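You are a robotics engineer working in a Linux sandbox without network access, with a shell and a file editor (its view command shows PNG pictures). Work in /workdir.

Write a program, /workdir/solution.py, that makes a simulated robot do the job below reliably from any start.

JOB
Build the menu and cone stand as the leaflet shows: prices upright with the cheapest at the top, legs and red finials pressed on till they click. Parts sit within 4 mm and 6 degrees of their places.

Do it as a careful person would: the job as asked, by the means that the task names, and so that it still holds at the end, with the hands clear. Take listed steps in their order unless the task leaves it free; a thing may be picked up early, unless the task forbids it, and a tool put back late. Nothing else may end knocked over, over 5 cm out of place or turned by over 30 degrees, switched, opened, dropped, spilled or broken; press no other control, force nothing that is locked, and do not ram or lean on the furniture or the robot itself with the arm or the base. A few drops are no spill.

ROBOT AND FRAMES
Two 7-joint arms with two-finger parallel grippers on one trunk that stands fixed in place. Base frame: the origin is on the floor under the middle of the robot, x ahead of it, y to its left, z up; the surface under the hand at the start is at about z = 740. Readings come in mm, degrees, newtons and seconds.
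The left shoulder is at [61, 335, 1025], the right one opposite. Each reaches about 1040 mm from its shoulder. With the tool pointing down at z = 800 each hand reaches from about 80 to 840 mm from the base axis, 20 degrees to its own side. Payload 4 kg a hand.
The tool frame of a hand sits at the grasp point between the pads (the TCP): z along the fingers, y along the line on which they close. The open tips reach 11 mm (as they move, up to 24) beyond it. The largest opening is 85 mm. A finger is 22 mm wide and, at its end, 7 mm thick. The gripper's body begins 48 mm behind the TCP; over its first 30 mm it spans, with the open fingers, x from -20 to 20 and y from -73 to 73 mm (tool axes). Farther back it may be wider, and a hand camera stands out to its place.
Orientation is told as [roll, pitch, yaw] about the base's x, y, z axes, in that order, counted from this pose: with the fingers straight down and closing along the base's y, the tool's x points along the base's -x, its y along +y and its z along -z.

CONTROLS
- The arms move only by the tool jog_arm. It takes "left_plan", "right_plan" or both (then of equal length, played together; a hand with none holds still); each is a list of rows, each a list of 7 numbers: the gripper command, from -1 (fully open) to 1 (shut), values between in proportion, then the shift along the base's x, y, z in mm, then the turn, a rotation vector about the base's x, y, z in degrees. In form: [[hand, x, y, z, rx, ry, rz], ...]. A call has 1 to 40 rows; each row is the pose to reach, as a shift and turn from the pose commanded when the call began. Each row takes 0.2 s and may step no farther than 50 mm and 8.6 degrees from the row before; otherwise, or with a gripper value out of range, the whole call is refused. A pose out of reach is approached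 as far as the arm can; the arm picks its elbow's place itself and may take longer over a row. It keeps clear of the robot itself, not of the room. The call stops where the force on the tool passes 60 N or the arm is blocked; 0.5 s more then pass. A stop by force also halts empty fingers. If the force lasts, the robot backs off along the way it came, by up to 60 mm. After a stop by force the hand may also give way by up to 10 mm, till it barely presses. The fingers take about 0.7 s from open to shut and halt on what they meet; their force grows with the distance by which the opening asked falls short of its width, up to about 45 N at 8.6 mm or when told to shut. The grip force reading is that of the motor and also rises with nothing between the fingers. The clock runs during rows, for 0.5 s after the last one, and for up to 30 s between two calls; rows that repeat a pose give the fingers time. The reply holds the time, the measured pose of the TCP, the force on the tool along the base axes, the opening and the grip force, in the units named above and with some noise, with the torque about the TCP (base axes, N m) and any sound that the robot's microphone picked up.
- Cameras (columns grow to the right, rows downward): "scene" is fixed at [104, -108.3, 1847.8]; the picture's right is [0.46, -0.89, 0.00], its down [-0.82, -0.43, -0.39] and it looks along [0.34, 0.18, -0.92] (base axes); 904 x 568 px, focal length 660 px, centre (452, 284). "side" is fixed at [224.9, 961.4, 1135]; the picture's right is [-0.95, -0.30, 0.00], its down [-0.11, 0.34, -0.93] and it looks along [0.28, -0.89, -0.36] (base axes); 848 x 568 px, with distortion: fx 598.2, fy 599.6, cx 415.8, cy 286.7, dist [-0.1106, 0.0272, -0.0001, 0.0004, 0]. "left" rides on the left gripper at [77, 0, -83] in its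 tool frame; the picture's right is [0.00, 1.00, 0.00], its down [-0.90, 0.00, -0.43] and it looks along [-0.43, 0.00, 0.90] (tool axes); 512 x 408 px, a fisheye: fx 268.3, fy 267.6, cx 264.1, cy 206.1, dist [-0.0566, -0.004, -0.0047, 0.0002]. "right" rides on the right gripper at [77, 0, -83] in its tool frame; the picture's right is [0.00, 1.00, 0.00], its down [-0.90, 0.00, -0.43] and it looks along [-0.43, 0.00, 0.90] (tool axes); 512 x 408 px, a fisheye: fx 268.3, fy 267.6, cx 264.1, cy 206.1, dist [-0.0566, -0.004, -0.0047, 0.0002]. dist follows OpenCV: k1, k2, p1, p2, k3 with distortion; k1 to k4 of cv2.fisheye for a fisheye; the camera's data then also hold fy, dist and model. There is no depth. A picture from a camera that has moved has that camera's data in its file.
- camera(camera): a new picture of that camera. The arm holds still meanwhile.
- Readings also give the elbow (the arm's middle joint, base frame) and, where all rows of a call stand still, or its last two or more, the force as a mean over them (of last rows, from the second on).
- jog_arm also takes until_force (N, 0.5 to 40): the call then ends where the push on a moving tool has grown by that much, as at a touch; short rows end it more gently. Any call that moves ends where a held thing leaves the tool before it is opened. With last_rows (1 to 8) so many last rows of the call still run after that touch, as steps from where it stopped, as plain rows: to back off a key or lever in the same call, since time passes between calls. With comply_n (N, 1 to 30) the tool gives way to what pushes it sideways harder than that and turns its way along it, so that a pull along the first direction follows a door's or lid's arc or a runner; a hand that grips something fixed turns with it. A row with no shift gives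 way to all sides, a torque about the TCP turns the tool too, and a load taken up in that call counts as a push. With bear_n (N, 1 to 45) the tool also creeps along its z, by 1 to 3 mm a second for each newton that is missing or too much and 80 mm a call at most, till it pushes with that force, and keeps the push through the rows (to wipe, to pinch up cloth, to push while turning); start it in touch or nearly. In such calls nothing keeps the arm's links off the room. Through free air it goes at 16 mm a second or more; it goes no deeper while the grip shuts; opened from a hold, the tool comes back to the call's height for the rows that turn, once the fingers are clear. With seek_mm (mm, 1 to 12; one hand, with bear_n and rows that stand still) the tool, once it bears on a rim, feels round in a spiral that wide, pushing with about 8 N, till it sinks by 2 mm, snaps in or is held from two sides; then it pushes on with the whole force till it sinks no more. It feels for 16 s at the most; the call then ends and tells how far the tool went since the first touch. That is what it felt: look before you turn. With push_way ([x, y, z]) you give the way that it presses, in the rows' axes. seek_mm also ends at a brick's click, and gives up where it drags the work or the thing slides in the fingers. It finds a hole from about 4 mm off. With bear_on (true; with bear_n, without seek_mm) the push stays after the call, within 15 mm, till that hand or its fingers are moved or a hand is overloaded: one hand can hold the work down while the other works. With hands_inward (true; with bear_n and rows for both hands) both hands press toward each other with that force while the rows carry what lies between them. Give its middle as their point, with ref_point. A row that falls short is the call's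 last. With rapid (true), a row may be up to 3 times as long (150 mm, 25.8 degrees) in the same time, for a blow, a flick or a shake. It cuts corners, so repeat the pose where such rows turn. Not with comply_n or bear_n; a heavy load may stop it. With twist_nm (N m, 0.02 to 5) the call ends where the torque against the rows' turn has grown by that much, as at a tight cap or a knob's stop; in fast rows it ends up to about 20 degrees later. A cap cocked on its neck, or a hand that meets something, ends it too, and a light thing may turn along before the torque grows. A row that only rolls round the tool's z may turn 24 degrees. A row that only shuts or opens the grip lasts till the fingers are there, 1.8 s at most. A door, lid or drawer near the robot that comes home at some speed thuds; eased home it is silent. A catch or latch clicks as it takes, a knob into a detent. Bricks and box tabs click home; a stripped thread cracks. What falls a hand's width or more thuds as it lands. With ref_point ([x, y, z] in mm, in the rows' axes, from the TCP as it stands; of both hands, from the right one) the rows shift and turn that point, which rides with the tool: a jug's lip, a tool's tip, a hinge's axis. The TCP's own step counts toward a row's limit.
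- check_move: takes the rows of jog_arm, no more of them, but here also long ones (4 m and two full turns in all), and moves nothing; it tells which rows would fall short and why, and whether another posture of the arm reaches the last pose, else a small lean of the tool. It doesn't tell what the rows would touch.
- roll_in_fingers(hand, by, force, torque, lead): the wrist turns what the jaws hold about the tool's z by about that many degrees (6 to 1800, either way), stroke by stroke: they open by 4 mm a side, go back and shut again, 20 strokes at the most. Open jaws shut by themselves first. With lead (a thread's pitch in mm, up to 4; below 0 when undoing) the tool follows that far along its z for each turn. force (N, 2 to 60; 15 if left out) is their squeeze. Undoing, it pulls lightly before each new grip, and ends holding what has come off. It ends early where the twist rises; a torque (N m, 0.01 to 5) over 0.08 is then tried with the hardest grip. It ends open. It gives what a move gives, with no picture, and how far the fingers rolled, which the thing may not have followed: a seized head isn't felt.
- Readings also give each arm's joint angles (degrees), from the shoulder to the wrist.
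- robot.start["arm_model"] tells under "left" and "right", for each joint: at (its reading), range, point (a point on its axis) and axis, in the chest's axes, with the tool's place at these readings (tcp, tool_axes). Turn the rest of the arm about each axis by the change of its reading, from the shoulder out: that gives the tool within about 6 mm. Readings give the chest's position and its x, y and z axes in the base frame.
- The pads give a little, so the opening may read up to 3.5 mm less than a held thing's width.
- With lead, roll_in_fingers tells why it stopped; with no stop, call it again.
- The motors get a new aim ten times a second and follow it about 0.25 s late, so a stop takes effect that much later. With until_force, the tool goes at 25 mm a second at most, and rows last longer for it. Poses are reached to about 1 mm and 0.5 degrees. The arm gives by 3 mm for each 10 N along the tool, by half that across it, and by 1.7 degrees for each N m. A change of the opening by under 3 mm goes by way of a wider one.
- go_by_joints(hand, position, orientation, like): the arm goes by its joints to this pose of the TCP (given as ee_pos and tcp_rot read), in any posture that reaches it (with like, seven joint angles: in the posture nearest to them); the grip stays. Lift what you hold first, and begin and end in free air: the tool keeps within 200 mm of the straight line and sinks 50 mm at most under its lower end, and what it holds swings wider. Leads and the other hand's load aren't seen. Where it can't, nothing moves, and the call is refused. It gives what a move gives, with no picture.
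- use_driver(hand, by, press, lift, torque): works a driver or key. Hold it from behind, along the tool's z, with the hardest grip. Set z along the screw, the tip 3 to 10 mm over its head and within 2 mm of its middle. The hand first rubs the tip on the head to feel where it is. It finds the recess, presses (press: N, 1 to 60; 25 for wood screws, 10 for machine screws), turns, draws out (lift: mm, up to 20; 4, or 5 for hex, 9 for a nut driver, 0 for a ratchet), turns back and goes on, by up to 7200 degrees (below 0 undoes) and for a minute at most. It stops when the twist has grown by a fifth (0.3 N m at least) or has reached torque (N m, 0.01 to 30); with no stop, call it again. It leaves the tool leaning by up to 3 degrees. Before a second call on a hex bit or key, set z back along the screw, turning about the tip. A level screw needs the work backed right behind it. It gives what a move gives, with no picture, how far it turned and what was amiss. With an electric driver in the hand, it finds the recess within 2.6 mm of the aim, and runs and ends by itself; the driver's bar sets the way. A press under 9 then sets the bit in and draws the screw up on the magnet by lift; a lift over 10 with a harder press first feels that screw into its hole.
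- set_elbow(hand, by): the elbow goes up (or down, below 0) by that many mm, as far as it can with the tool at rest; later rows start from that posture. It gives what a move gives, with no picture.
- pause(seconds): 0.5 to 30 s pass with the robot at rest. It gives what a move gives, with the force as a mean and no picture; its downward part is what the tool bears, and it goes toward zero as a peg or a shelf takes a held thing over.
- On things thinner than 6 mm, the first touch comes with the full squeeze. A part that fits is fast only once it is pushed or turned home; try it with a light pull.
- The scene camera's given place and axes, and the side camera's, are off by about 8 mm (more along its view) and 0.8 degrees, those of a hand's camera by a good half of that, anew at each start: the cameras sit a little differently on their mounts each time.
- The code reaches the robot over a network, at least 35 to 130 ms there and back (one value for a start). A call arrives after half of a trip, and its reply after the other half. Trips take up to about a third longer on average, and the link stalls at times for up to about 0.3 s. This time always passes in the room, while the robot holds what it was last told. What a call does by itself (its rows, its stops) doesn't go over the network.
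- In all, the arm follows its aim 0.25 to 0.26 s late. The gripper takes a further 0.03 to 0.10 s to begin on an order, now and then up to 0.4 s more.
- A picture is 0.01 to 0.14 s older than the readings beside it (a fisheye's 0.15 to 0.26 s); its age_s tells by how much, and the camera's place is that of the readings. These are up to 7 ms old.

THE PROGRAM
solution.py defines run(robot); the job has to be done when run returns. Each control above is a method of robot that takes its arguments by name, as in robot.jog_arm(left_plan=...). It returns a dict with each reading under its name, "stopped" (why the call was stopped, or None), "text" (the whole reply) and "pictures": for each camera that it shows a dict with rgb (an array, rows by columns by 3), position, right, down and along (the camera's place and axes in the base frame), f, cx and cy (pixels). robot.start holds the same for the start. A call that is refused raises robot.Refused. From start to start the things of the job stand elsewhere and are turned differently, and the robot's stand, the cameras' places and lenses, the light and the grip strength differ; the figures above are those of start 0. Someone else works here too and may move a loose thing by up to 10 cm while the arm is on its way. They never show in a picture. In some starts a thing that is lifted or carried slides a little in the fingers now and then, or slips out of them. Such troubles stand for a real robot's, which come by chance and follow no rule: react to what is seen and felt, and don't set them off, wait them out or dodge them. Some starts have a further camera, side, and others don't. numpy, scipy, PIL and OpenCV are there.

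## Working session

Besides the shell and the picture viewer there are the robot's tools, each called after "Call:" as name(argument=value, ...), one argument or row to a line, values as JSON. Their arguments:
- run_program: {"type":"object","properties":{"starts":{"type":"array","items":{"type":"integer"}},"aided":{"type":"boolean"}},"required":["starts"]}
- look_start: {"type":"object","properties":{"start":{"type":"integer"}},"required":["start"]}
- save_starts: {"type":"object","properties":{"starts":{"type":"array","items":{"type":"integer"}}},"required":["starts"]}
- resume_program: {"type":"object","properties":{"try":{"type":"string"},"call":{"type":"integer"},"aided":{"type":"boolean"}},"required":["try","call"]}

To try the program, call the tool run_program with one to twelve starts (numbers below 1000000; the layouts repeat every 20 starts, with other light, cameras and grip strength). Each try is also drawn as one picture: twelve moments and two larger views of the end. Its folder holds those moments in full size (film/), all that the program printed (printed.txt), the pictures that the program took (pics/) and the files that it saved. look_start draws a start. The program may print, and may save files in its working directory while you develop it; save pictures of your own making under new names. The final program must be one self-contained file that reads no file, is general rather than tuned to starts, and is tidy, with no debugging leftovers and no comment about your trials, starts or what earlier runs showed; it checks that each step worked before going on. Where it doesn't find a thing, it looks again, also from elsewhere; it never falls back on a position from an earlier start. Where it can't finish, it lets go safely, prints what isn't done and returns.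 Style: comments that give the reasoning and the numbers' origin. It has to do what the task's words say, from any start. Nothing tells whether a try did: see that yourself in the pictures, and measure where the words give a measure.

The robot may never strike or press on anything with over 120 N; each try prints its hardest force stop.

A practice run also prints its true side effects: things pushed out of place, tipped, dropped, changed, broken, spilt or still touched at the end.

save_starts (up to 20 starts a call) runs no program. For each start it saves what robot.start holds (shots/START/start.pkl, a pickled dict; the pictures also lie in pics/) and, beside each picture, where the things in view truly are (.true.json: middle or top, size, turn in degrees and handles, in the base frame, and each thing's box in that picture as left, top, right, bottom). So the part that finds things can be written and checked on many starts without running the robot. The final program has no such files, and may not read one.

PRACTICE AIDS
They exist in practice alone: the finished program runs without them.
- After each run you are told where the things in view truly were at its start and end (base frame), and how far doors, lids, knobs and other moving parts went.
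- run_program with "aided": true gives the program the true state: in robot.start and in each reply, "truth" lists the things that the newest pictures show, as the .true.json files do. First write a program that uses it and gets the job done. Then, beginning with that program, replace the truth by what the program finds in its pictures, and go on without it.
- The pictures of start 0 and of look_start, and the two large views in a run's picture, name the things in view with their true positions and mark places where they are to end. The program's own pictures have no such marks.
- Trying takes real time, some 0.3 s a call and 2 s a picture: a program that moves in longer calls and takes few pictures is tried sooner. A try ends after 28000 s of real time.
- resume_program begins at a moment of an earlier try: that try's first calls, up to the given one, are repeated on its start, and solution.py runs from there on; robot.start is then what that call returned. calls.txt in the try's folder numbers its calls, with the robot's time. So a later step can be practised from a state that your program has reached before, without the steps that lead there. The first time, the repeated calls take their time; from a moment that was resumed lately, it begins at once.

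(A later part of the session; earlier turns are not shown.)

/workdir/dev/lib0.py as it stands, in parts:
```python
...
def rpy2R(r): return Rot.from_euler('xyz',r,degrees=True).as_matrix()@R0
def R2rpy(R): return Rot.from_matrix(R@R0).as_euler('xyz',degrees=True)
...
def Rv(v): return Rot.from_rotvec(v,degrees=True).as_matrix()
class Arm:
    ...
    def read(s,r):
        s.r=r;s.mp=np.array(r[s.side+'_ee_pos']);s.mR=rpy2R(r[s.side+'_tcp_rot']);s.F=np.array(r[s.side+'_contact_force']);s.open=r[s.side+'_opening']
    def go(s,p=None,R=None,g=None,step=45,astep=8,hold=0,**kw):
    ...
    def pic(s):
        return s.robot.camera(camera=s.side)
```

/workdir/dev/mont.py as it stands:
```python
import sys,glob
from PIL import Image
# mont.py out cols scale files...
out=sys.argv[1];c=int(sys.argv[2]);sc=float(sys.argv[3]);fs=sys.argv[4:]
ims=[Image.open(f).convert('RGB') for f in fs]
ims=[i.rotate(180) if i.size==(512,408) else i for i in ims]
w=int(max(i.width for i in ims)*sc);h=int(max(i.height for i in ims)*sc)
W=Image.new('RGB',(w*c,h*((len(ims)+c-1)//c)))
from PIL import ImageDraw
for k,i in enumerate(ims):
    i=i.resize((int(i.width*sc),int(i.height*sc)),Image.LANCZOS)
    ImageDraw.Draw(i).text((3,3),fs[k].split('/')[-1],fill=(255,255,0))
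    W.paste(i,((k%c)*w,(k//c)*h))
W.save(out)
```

Call:
run_program(
  starts=[0],
)

```text
start 0: the program ran to its end; ended at 108 s after 99 calls; force stops 0; side effects: none; picture: runs/003_start0/film.png
truly, at the start (base frame, mm): menu stand foot middle [524.0, 24.0, 763.0], turned -95.0 degrees; grooved post middle [528.0, -279.0, 755.0], turned 82.0 degrees; grooved post middle [452.0, -290.0, 755.0], turned 90.0 degrees; white price slat middle [422.0, 376.0, 751.0], turned -90.0 degrees; yellow price slat middle [614.0, 302.0, 751.0], turned -94.0 degrees; orange price slat middle [317.0, 425.0, 751.0], turned -108.0 degrees; purple price slat middle [473.0, 371.0, 751.0], turned -93.0 degrees; brown price slat middle [380.0, 370.0, 751.0], turned -90.0 degrees; pink price slat middle [533.0, 408.0, 751.0], turned -99.0 degrees; top rail middle [458.0, 233.0, 768.0], turned 0.0 degrees; steel drip trough middle [385.0, -322.0, 748.0], turned 85.0 degrees; cone rail middle [691.0, -210.0, 747.0], turned -105.0 degrees; card cone middle [348.0, 125.0, 755.0], turned -90.0 degrees; card cone middle [348.0, 33.0, 755.0], turned -90.0 degrees; card cone middle [348.0, -59.0, 755.0], turned -90.0 degrees; red finial middle [290.0, -266.0, 752.0], turned -137.0 degrees
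truly, at the end (base frame, mm): menu stand foot middle [524.0, 24.0, 763.0], turned -95.0 degrees; grooved post middle [528.0, -279.0, 755.0], turned 82.0 degrees; grooved post middle [452.0, -290.0, 755.0], turned 90.0 degrees; white price slat middle [422.0, 376.0, 751.0], turned -90.0 degrees; yellow price slat middle [614.0, 302.0, 751.0], turned -94.0 degrees; orange price slat middle [317.0, 425.0, 751.0], turned -108.0 degrees; purple price slat middle [473.0, 371.0, 751.0], turned -93.0 degrees; brown price slat middle [380.0, 370.0, 751.0], turned -90.0 degrees; pink price slat middle [533.0, 408.0, 751.0], turned -99.0 degrees; top rail middle [458.0, 233.0, 768.0], turned 0.0 degrees; steel drip trough middle [385.0, -322.0, 748.0], turned 85.0 degrees; cone rail middle [691.0, -210.0, 747.0], turned -105.0 degrees; card cone middle [348.0, 125.0, 755.0], turned -90.0 degrees; card cone middle [348.0, 33.0, 755.0], turned -90.0 degrees; card cone middle [348.0, -59.0, 755.0], turned -90.0 degrees; red finial middle [290.0, -266.0, 752.0], turned -137.0 degrees
left [317, 425, 751] 0 -10 [291. 425. 845.] [292.1 424.9 845.4] None 7.6
left [380, 370, 751] 0 -10 [354. 370. 845.] [353.3 370.4 846. ] None 11.6
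left [422, 376, 751] 0 -10 [396. 376. 845.] [395.7 375.8 846. ] None 14.5
left [473, 371, 751] 0 -10 [447. 371. 845.] [446.6 370.2 844.7] None 17.7
left [533, 408, 751] 0 -10 [507. 408. 845.] [507.9 409.1 844.5] None 20.8
left [614, 302, 751] 0 -10 [588. 302. 845.] [588.8 302.9 846.2] None 24.1
left [473, 371, 751] 0 50 [550. 371. 839.] [557.  358.2 839. ] None 28.6
left [380, 371, 751] 0 50 [457. 371. 839.] [462.7 357.9 838.4] None 32.3
left [458, 233, 770] -90 -15 [458. 287. 884.] [463.5 273.5 884.9] None 37.6
left [458, 233, 770] -90 25 [458. 201. 892.] [464.8 186.7 891.3] None 41.2
left [458, 233, 770] -90 60 [458. 136. 852.] [466.1 123.4 849.3] None 44.7
left [348, 125, 760] 0 25 [381. 125. 852.] [386.3 111.1 851.8] None 49.9
right [524, 24, 770] 0 25 [556.  24. 922.] [552.1  15.8 920.7] None 58.0
right [524, 24, 770] 0 -15 [464.  24. 892.] [459.8  15.5 893.5] None 61.9
right [490, -290, 760] 0 25 [ 522. -290.  872.] [ 517.8 -296.8  872.7] None 65.8
right [490, -290, 760] 0 -15 [ 443. -290.  867.] [ 437.5 -298.3  867.7] None 69.4
right [490, -180, 760] 0 25 [ 523. -180.  832.] [ 517.3 -189.5  833. ] None 73.1
right [490, -380, 760] 0 25 [ 523. -380.  832.] [ 519.4 -388.4  834.1] None 78.4
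right [385, -322, 750] 0 25 [ 418. -322.  832.] [ 413.5 -329.2  833.6] None 82.0
right [691, -210, 750] 0 25 [ 723. -210.  862.] [ 639.  -248.4  863.8] None 86.7
right [320, -190, 760] 0 -10 [ 300. -190.  846.] [ 224.9 -226.7  900.6] None 92.2
right [348, -59, 760] 0 25 [381. -59. 842.] [304.5 -96.7 898.4] None 96.0
right [348, -59, 760] 0 60 [428. -59. 817.] [351.2 -96.7 871.9] None 99.7
right [348, -59, 760] 90 -15 [348. -93. 852.] [ 273.3 -132.   906.3] None 105.4
```

```bash
cd /workdir; python3 dev/mont.py dev/t.png 4 1 $(ls runs/003_start0/pics/*left.png | tail -n +2); python3 dev/mont.py dev/t2.png 4 1 $(ls runs/003_start0/pics/*right.png | tail -n +2)
```

```text
(no output)
```

View /workdir/dev/t.png

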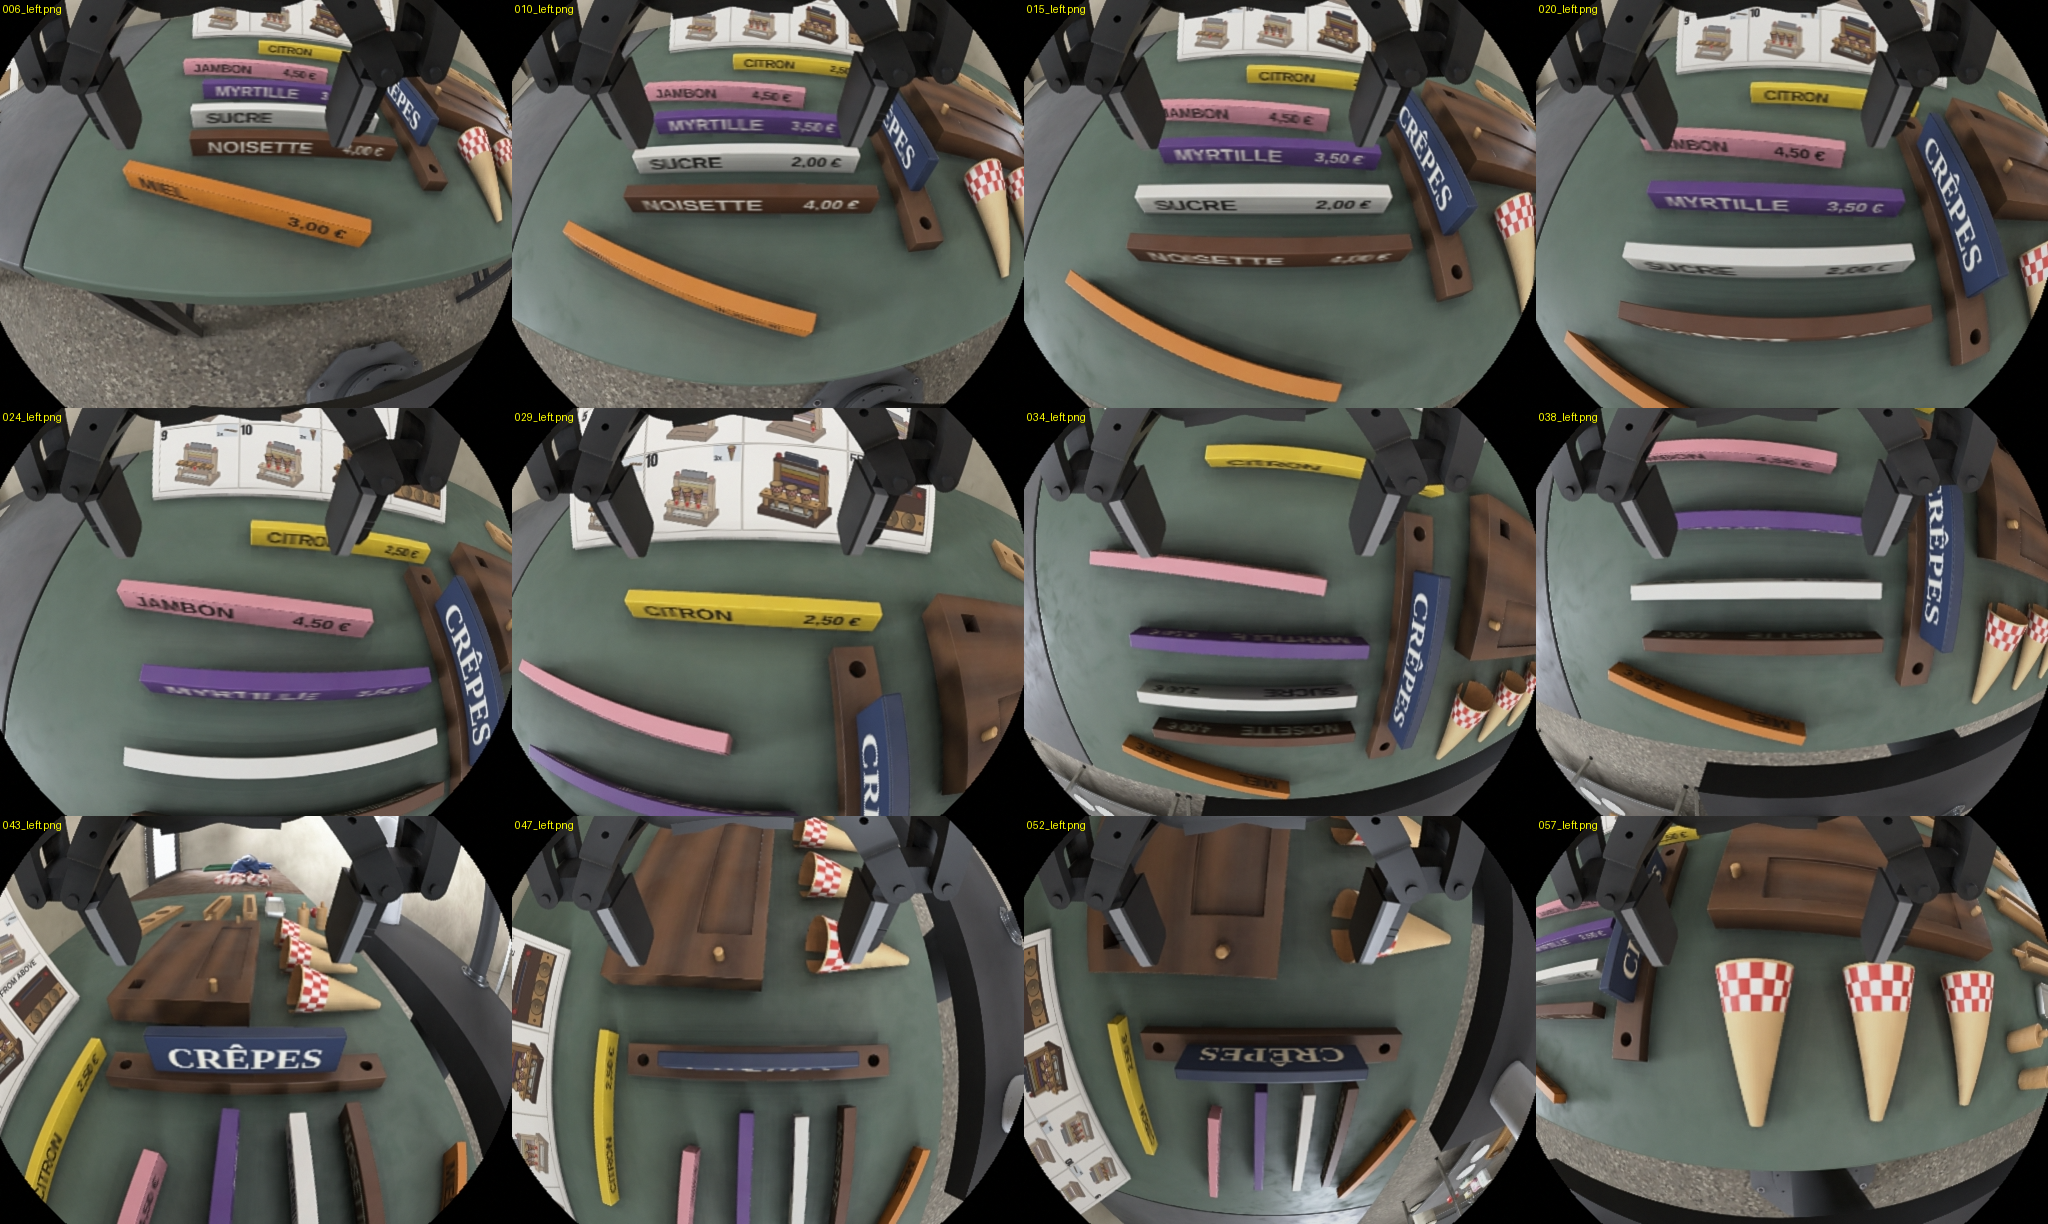

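View /workdir/dev/t2.png

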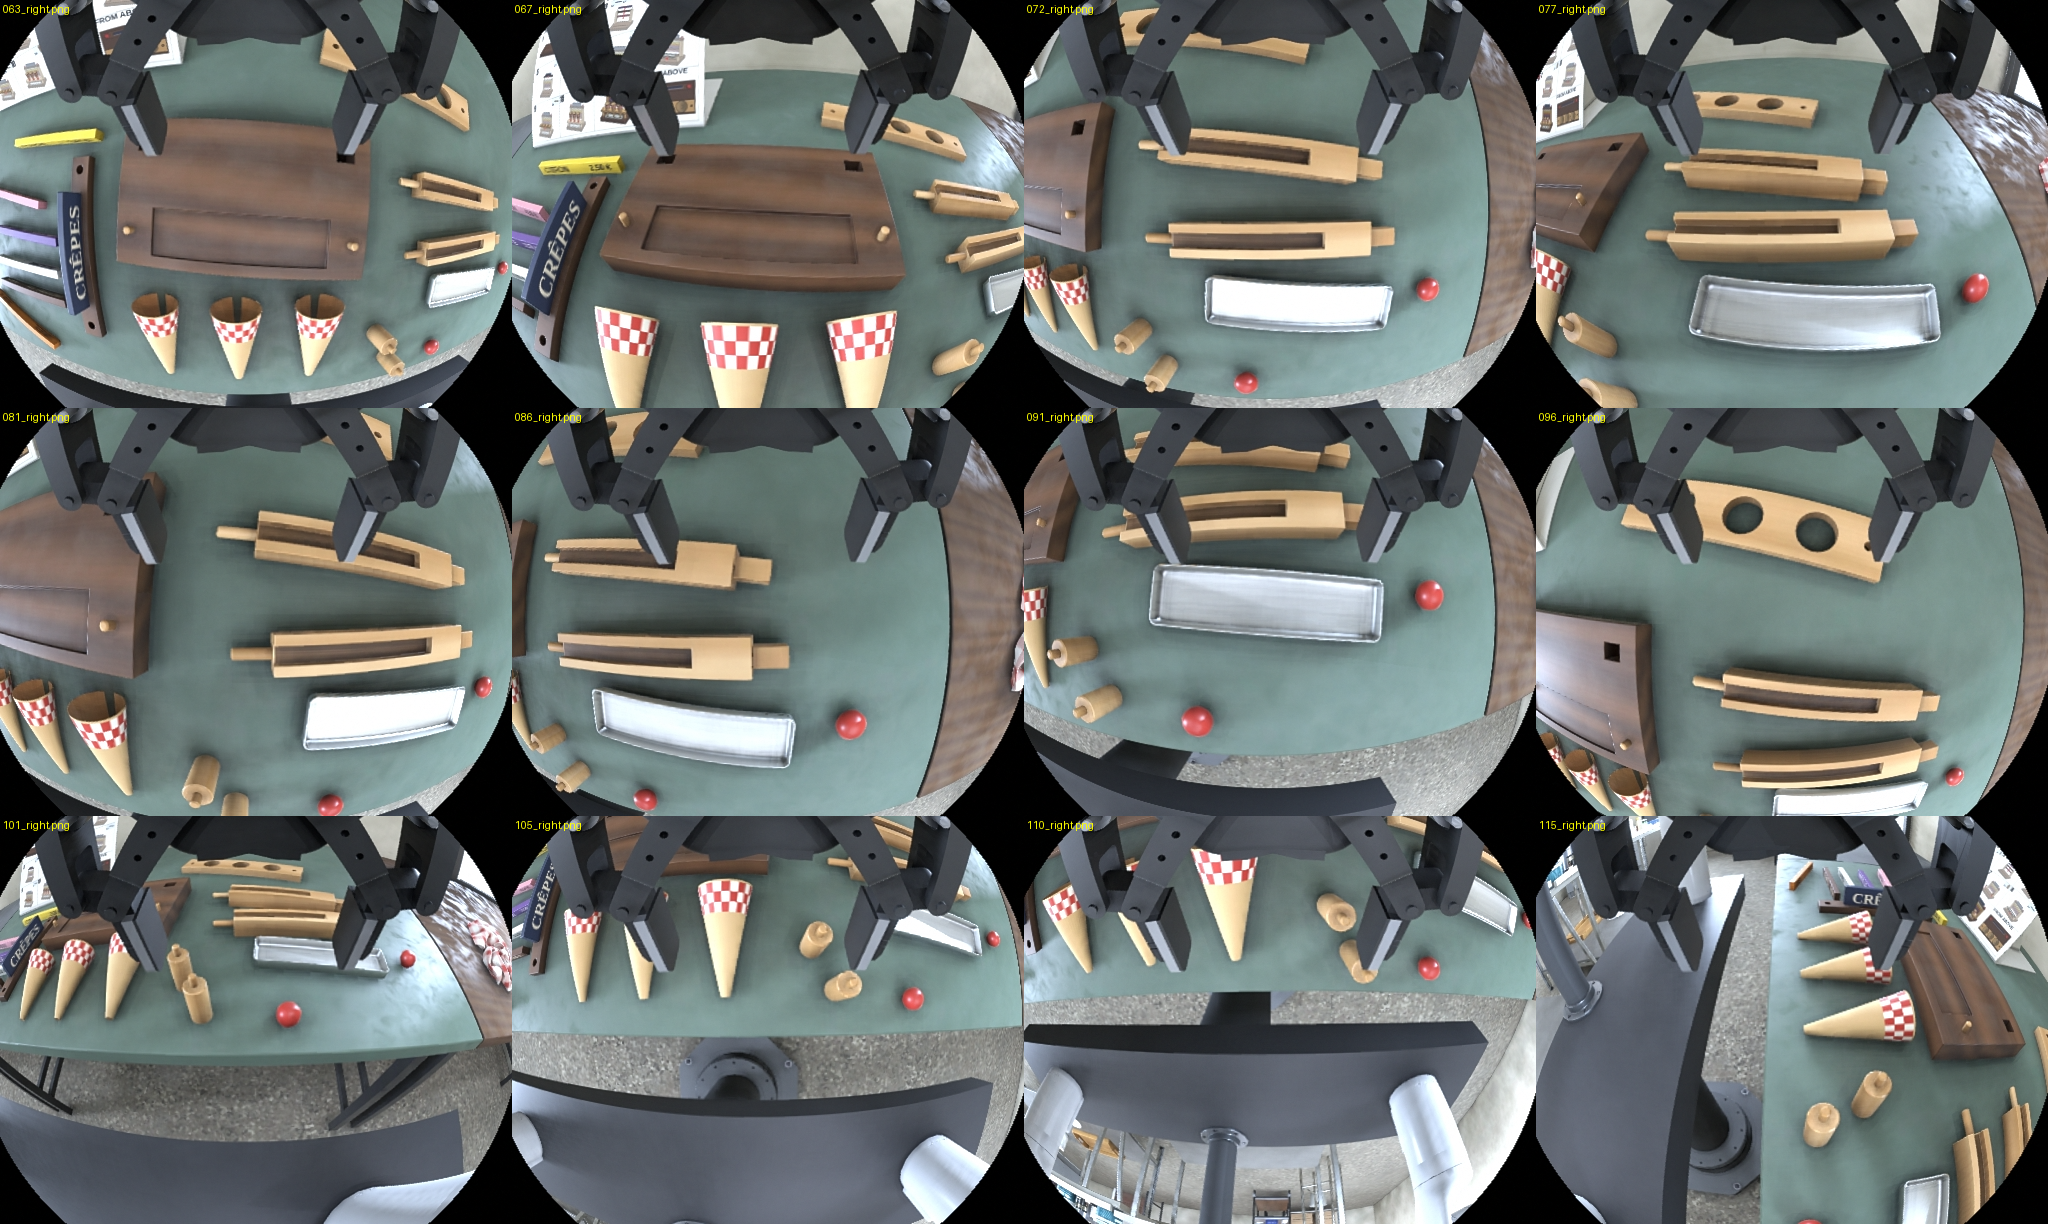

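```bash
cd /workdir; cat > dev/k0.py <<'E'
import pickle,numpy as np
from scipy.spatial.transform import Rotation as Rot
np.set_printoptions(precision=3,suppress=True,linewidth=150)
R0=np.diag([-1.,1,-1])
for s in (0,5,13):
  d=pickle.load(open(f'shots/{s}/start.pkl','rb'))
  for side in('left','right'):
    m=d['arm_model'][side]
    R=np.eye(3);t=np.zeros(3)
    P=[];A=[]
    for a,p,ax in zip(m['at'],m['point'],m['axis']):
        p=np.array(p);ax=np.array(ax)/np.linalg.norm(ax)
        P.append(R@p+t);A.append(R@ax)
        r=Rot.from_rotvec(ax*-a,degrees=True).as_matrix()
        t=t+R@(p-r@p);R=R@r
    if s!=13:
        print(s,side);print(np.c_[P,A]);print(R@m['tcp']+t);print(R@np.array(m['tool_axes']).T)
for s in range(8):
  d=pickle.load(open(f'shots/{s}/start.pkl','rb'))
  for side in('left','right'):
    c=d['pictures'][side];R=Rot.from_euler('xyz',d[side+'_tcp_rot'],degrees=True).as_matrix()@R0
    print(s,side,R.T@(c['position']-d[side+'_ee_pos']),R.T@c['along'],R.T@c['right'],c['f'],c['fy'],c['cx'],c['cy'],c['dist'],c['rgb'].shape,c['age_s'])
E
python3 dev/k0.py
```

```text
0 left
[[  60.     330.    -128.4      0.       0.      -1.   ]
 [  59.986  335.393    0.       0.       1.       0.   ]
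 [  60.013  341.773  210.347    0.       0.       1.   ]
 [  60.035  335.339  420.8      0.       1.      -0.   ]
 [  60.119  328.996  629.234    0.      -0.       1.   ]
 [  60.127  328.81   735.143    0.       1.      -0.   ]
 [  60.082  328.692  902.543    0.       0.       1.   ]]
[  60.07   328.693 1044.643]
[[-1. -0.  0.]
 [ 0. -1.  0.]
 [ 0.  0.  1.]]
0 right
[[  60.    -330.    -128.4      0.       0.       1.   ]
 [  59.963 -335.346    0.      -0.       1.       0.   ]
 [  60.051 -341.761  210.39    -0.       0.      -1.   ]
 [  60.037 -335.393  420.743   -0.       1.      -0.   ]
 [  60.028 -329.014  629.153    0.      -0.      -1.   ]
 [  59.986 -328.836  735.081   -0.       1.       0.   ]
 [  59.959 -328.611  902.581    0.      -0.      -1.   ]]
[  59.954 -328.59  1044.581]
[[-1.  0. -0.]
 [-0. -1.  0.]
 [-0.  0.  1.]]
5 left
[[  60.     330.    -128.4      0.       0.      -1.   ]
 [  60.052  335.385   -0.      -0.       1.       0.   ]
 [  59.958  341.707  210.349   -0.      -0.       1.   ]
 [  60.005  335.394  420.776   -0.       1.      -0.   ]
 [  60.019  329.019  629.166    0.       0.       1.   ]
 [  60.08   328.847  735.129   -0.       1.      -0.   ]
 [  60.112  328.611  902.529   -0.      -0.       1.   ]]
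[  60.088  328.604 1044.629]
[[-1.  0. -0.]
 [-0. -1. -0.]
 [-0. -0.  1.]]
5 right
[[  60.    -330.    -128.4      0.       0.       1.   ]
 [  60.056 -335.412    0.      -0.       1.       0.   ]
 [  60.026 -341.762  210.361    0.      -0.      -1.   ]
 [  59.995 -335.31   420.723   -0.       1.       0.   ]
 [  59.941 -328.975  629.157    0.      -0.      -1.   ]
 [  59.965 -328.775  735.132   -0.       1.      -0.   ]
 [  59.969 -328.625  902.532    0.      -0.      -1.   ]]
[  59.97  -328.632 1044.632]
[[-1.  0. -0.]
 [-0. -1.  0.]
 [-0.  0.  1.]]
0 left [ 77.5   0.  -82.6] [-0.432 -0.001  0.902] [-0.001  1.     0.   ] 268.3 267.6 264.1 206.1 [-0.057 -0.004 -0.005  0.   ] (408, 512, 3) 0.225
0 right [ 77.2  -0.2 -82.4] [-0.432 -0.     0.902] [-0.001  1.    -0.   ] 268.3 267.6 264.1 206.1 [-0.057 -0.004 -0.005  0.   ] (408, 512, 3) 0.214
1 left [ 77.2   0.9 -82.4] [-0.43  -0.001  0.903] [-0.001  1.     0.   ] 268.3 267.6 264.1 206.1 [-0.057 -0.004 -0.005  0.   ] (408, 512, 3) 0.229
1 right [ 77.056   0.6   -82.435] [-0.43  -0.001  0.903] [-0.001  1.     0.001] 268.3 267.6 264.1 206.1 [-0.057 -0.004 -0.005  0.   ] (408, 512, 3) 0.186
2 left [ 76.999   0.734 -82.2  ] [-0.431  0.001  0.902] [-0.     1.    -0.002] 268.3 267.6 264.1 206.1 [-0.057 -0.004 -0.005  0.   ] (408, 512, 3) 0.245
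2 right [ 77.2   0.6 -82.4] [-0.431  0.002  0.902] [ 0.001  1.    -0.002] 268.3 267.6 264.1 206.1 [-0.057 -0.004 -0.005  0.   ] (408, 512, 3) 0.178
3 left [ 76.256   0.7   -82.633] [-0.43   0.001  0.903] [ 0.     1.    -0.001] 268.3 267.6 264.1 206.1 [-0.057 -0.004 -0.005  0.   ] (408, 512, 3) 0.206
3 right [ 76.856   0.556 -82.435] [-0.431  0.001  0.902] [-0.     1.    -0.001] 268.3 267.6 264.1 206.1 [-0.057 -0.004 -0.005  0.   ] (408, 512, 3) 0.213
4 left [ 76.999   0.434 -82.3  ] [-0.43   0.002  0.903] [ 0.     1.    -0.002] 268.3 267.6 264.1 206.1 [-0.057 -0.004 -0.005  0.   ] (408, 512, 3) 0.18
4 right [ 77.1     0.179 -82.6  ] [-0.43   0.003  0.903] [ 0.001  1.    -0.003] 268.3 267.6 264.1 206.1 [-0.057 -0.004 -0.005  0.   ] (408, 512, 3) 0.224
5 left [ 76.2   0.9 -82.2] [-0.433 -0.001  0.901] [-0.     1.     0.001] 268.3 267.6 264.1 206.1 [-0.057 -0.004 -0.005  0.   ] (408, 512, 3) 0.165
5 right [ 77.    0.2 -82.6] [-0.433 -0.001  0.901] [-0.  1.  0.] 268.3 267.6 264.1 206.1 [-0.057 -0.004 -0.005  0.   ] (408, 512, 3) 0.237
6 left [ 77.6   0.  -82.4] [-0.429 -0.001  0.903] [-0.001  1.     0.001] 268.3 267.6 264.1 206.1 [-0.057 -0.004 -0.005  0.   ] (408, 512, 3) 0.199
6 right [ 77.1  -0.2 -82.8] [-0.429 -0.001  0.903] [-0.001  1.     0.001] 268.3 267.6 264.1 206.1 [-0.057 -0.004 -0.005  0.   ] (408, 512, 3) 0.178
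7 left [ 77.5  -0.3 -82.2] [-0.431  0.     0.902] [0.001 1.    0.   ] 268.3 267.6 264.1 206.1 [-0.057 -0.004 -0.005  0.   ] (408, 512, 3) 0.17
7 right [ 77.156  -0.5   -82.835] [-0.43   0.001  0.903] [ 0.     1.    -0.001] 268.3 267.6 264.1 206.1 [-0.057 -0.004 -0.005  0.   ] (408, 512, 3) 0.221
```

```bash
cd /workdir; cat > dev/rec.py <<'E'

class Rec:
    """dev only: logs every call"""
    def __init__(s,robot):
        s._r=robot;s.log=[('start',{},robot.start)];s.start=robot.start;s.Refused=robot.Refused
    def __getattr__(s,n):
        f=getattr(s._r,n)
        def g(**kw):
            r=f(**kw);s.log.append((n,kw,r));return r
        return g
    def save(s):
        import pickle
        pickle.dump(s.log,open('log.pkl','wb'))
E
cat dev/lib0.py dev/rec.py > solution.py; cat >> solution.py <<'E'
def short(r,side):
    return ' '.join(f"{k.replace(side+'_','')}={r[k]}" for k in r if k.startswith(side) or k in('t','stopped'))
def gj(A,p,R,like=None):
    kw={} if like is None else {'like':like}
    r=A.robot.go_by_joints(hand=A.side,position=[float(x) for x in p],orientation=[float(x) for x in R2rpy(R)],**kw)
    A.read(r);A.p=np.array(p,float);A.R=R
    return r
def view(A,t,d,yaw,pitch):
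    R=rpy2R([0,pitch,yaw])
    al=R@np.array([-.4317,0,.902])
    p=np.array(t)-al*d-R@np.array([77,0,-83.])
    try: r=gj(A,p,R)
    except A.robot.Refused as e:
        print('refused',e);return
    print('view',p.round(1),R2rpy(R).round(1),short(r,A.side))
    r=A.go(hold=1);print('   ',A.mp,r[A.side+'_tcp_rot'])
    c=A.pic()['pictures'][A.side]
    print('   mount',(A.mR.T@(c['position']-A.mp)).round(2),(c['position']-A.mp-A.mR@[77,0,-82.5]).round(2))
def run(robot):
  robot=Rec(robot)
  try:
    L=Arm(robot,'left');A=Arm(robot,'right')
    r=robot.check_move(right_plan=[[-1,0,0,0,0,0,-60],[-1,0,0,0,0,0,-120]]);print(r)
    r=robot.check_move(right_plan=[[-1,0,0,0,0,0,60],[-1,0,0,0,0,0,120]]);print(r)
    r=robot.check_move(right_plan=[[-1,100,0,0,0,0,0],[-1,500,0,0,0,0,0]]);print(r)
    r=gj(L,[350,450,1050],rpy2R([0,0,-90]));print(r['text'])
    for t,d,yaw,pitch in (([524,24,770],330,90,25),([524,24,770],300,180,0),([524,24,770],300,-90,0),([524,24,770],300,90,0),([524,24,770],300,20,0),([524,24,770],280,180,40),
        ([490,-290,760],280,180,25),([490,-290,760],280,180,-10),([490,-290,760],280,90,-10),([490,-290,760],280,-90,-10),([490,-290,760],280,20,-10),
        ([691,-210,750],250,20,10),([691,-210,750],250,90,0),([691,-210,750],250,180,30),
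        ([320,-190,760],230,180,-10),([320,-190,760],230,90,-10),([320,-190,760],230,180,25),([320,-190,760],230,-90,-10),
        ([348,-59,760],230,180,25),([348,-59,760],230,90,-10),([348,-59,760],230,180,-10)):
        view(A,t,d,yaw,pitch)
    R=rpy2R([0,0,180])
    gj(A,[620,-420,900],R)
    robot.camera(camera='scene');robot.camera(camera='side')
    for g in (0,.5,.7,1):
        r=A.go(g=g,hold=4);print(g,short(r,'right'));A.pic()
    A.go([620,-420,790])
    for i in range(12):
        d=[[.3,0,0],[0,.3,0],[0,0,.3],[-.3,0,0]][i//3]
        r=A.go(A.p+d);print(A.p,A.mp,r['right_tcp_rot'])
    for i in range(4):
        r=A.go(R=Rv([0,0,.2])@A.R);print(A.p,A.mp,r['right_tcp_rot'])
    r=A.go([620,-420,750],until_force=5,step=5);print(r['text'])
    r=robot.pause(seconds=1);print(short(r,'right'))
    for i in range(4):
        r=A.go(A.p+[0,0,-1],hold=2);print(short(r,'right'))
    r=A.go(A.p+[0,0,30],hold=2);print(A.p,short(r,'right'))
    A.go([620,-420,900])
  finally:
    robot.save()
E
```

```text
(no output)
```

Call:
run_program(
  starts=[0],
)

```text
start 0: the program ran to its end; ended at 158 s after 99 calls; force stops 0; side effects: none; picture: runs/004_start0/film.png
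truly, at the start (base frame, mm): menu stand foot middle [524.0, 24.0, 763.0], turned -95.0 degrees; grooved post middle [528.0, -279.0, 755.0], turned 82.0 degrees; grooved post middle [452.0, -290.0, 755.0], turned 90.0 degrees; white price slat middle [422.0, 376.0, 751.0], turned -90.0 degrees; yellow price slat middle [614.0, 302.0, 751.0], turned -94.0 degrees; orange price slat middle [317.0, 425.0, 751.0], turned -108.0 degrees; purple price slat middle [473.0, 371.0, 751.0], turned -93.0 degrees; brown price slat middle [380.0, 370.0, 751.0], turned -90.0 degrees; pink price slat middle [533.0, 408.0, 751.0], turned -99.0 degrees; top rail middle [458.0, 233.0, 768.0], turned 0.0 degrees; steel drip trough middle [385.0, -322.0, 748.0], turned 85.0 degrees; cone rail middle [691.0, -210.0, 747.0], turned -105.0 degrees; card cone middle [348.0, 125.0, 755.0], turned -90.0 degrees; card cone middle [348.0, 33.0, 755.0], turned -90.0 degrees; card cone middle [348.0, -59.0, 755.0], turned -90.0 degrees; red finial middle [290.0, -266.0, 752.0], turned -137.0 degrees
truly, at the end (base frame, mm): menu stand foot middle [524.0, 24.0, 763.0], turned -95.0 degrees; grooved post middle [528.0, -279.0, 755.0], turned 82.0 degrees; grooved post middle [452.0, -290.0, 755.0], turned 90.0 degrees; white price slat middle [422.0, 376.0, 751.0], turned -90.0 degrees; yellow price slat middle [614.0, 302.0, 751.0], turned -94.0 degrees; orange price slat middle [317.0, 425.0, 751.0], turned -108.0 degrees; purple price slat middle [473.0, 371.0, 751.0], turned -93.0 degrees; brown price slat middle [380.0, 370.0, 751.0], turned -90.0 degrees; pink price slat middle [533.0, 408.0, 751.0], turned -99.0 degrees; top rail middle [458.0, 233.0, 768.0], turned 0.0 degrees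; steel drip trough middle [385.0, -322.0, 748.0], turned 85.0 degrees; cone rail middle [691.0, -210.0, 747.0], turned -105.0 degrees; card cone middle [348.0, 125.0, 755.0], turned -90.0 degrees; card cone middle [348.0, 33.0, 755.0], turned -90.0 degrees; card cone middle [348.0, -59.0, 755.0], turned -90.0 degrees; red finial middle [290.0, -266.0, 752.0], turned -137.0 degrees

right_grasp_force: 35.6
right_joint angles: [-25.9, 57.1, -32.1, 78.6, 33.4, 53.8, -13.5]
right_elbow: [374.7, -491.8, 1257.7]
right joints allow a turn about the tool's z of: [220.0, -210.0]
chest position: [0.1, 0.1, 1024.8]
chest axes: [[1.0, 0.0, 0.0], [0.0, 1.0, 0.0], [0.0, 0.0, 1.0]]
stopped in row 8 (right hand): the force on the tool changed by as much as was asked; the commanded pose now lies on the row's line, as far along as the tool got
stopped=None t=151.3 ee_pos=[619.9, -419.3, 763.9] tcp_rot=[-0.2, 0.0, -179.3] contact_force=[0.3, 0.0, 1.5] mean force=[0.04, 0.09, 0.24] torque=[0.01, 0.01, 0.02] opening=0.0 grasp_force=35.4 joint angles=[-25.9, 57.1, -32.1, 78.6, 33.4, 53.8, -13.5] elbow=[374.7, -491.8, 1257.7]
stopped=None t=152.4 ee_pos=[619.9, -419.3, 763.9] tcp_rot=[-0.1, 0.0, -179.3] contact_force=[0.2, 0.1, 1.9] mean force=[-0.9, 0.07, 2.06] torque=[0.02, -0.04, -0.02] opening=0.0 grasp_force=36.1 joint angles=[-25.8, 57.1, -32.1, 78.6, 33.4, 53.8, -13.5] elbow=[374.7, -491.8, 1257.7] right joints allow a turn about the tool's z of=[220.0, -210.0]
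stopped=None t=153.6 ee_pos=[619.9, -419.3, 763.9] tcp_rot=[-0.2, 0.1, -179.3] contact_force=[0.3, 0.8, 3.9] mean force=[0.37, 0.37, 3.67] torque=[0.0, 0.03, -0.03] opening=0.0 grasp_force=35.4 joint angles=[-25.9, 57.1, -32.1, 78.8, 33.4, 53.6, -13.5] elbow=[374.1, -490.2, 1258.0] right joints allow a turn about the tool's z of=[220.0, -210.0]
stopped=None t=154.7 ee_pos=[619.9, -419.3, 763.9] tcp_rot=[-0.2, 0.1, -179.3] contact_force=[0.3, 0.3, 2.8] mean force=[0.54, 0.51, 3.33] torque=[0.03, 0.06, 0.0] opening=0.0 grasp_force=36.0 joint angles=[-25.9, 57.1, -32.1, 78.8, 33.4, 53.6, -13.5] elbow=[374.1, -490.2, 1258.0] right joints allow a turn about the tool's z of=[220.0, -210.0]
stopped=None t=155.9 ee_pos=[619.9, -419.3, 763.8] tcp_rot=[-0.1, 0.0, -179.3] contact_force=[-1.5, -0.1, 6.3] mean force=[-1.63, 0.56, 6.21] torque=[0.02, 0.0, 0.02] opening=0.0 grasp_force=35.9 joint angles=[-25.8, 57.1, -32.1, 78.6, 33.4, 53.8, -13.5] elbow=[375.9, -489.6, 1257.2] right joints allow a turn about the tool's z of=[220.0, -210.0]
[ 619.8 -419.2  789.9] stopped=None t=157.1 ee_pos=[619.3, -419.9, 789.8] tcp_rot=[-0.1, 0.0, -179.3] contact_force=[-0.7, 0.3, 0.8] mean force=[0.17, 0.1, 0.66] torque=[-0.02, 0.01, -0.03] opening=0.0 grasp_force=35.4 joint angles=[-26.3, 54.8, -32.9, 78.1, 32.0, 56.4, -12.5] elbow=[364.1, -490.8, 1270.2] right joints allow a turn about the tool's z of=[220.0, -210.0]
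```

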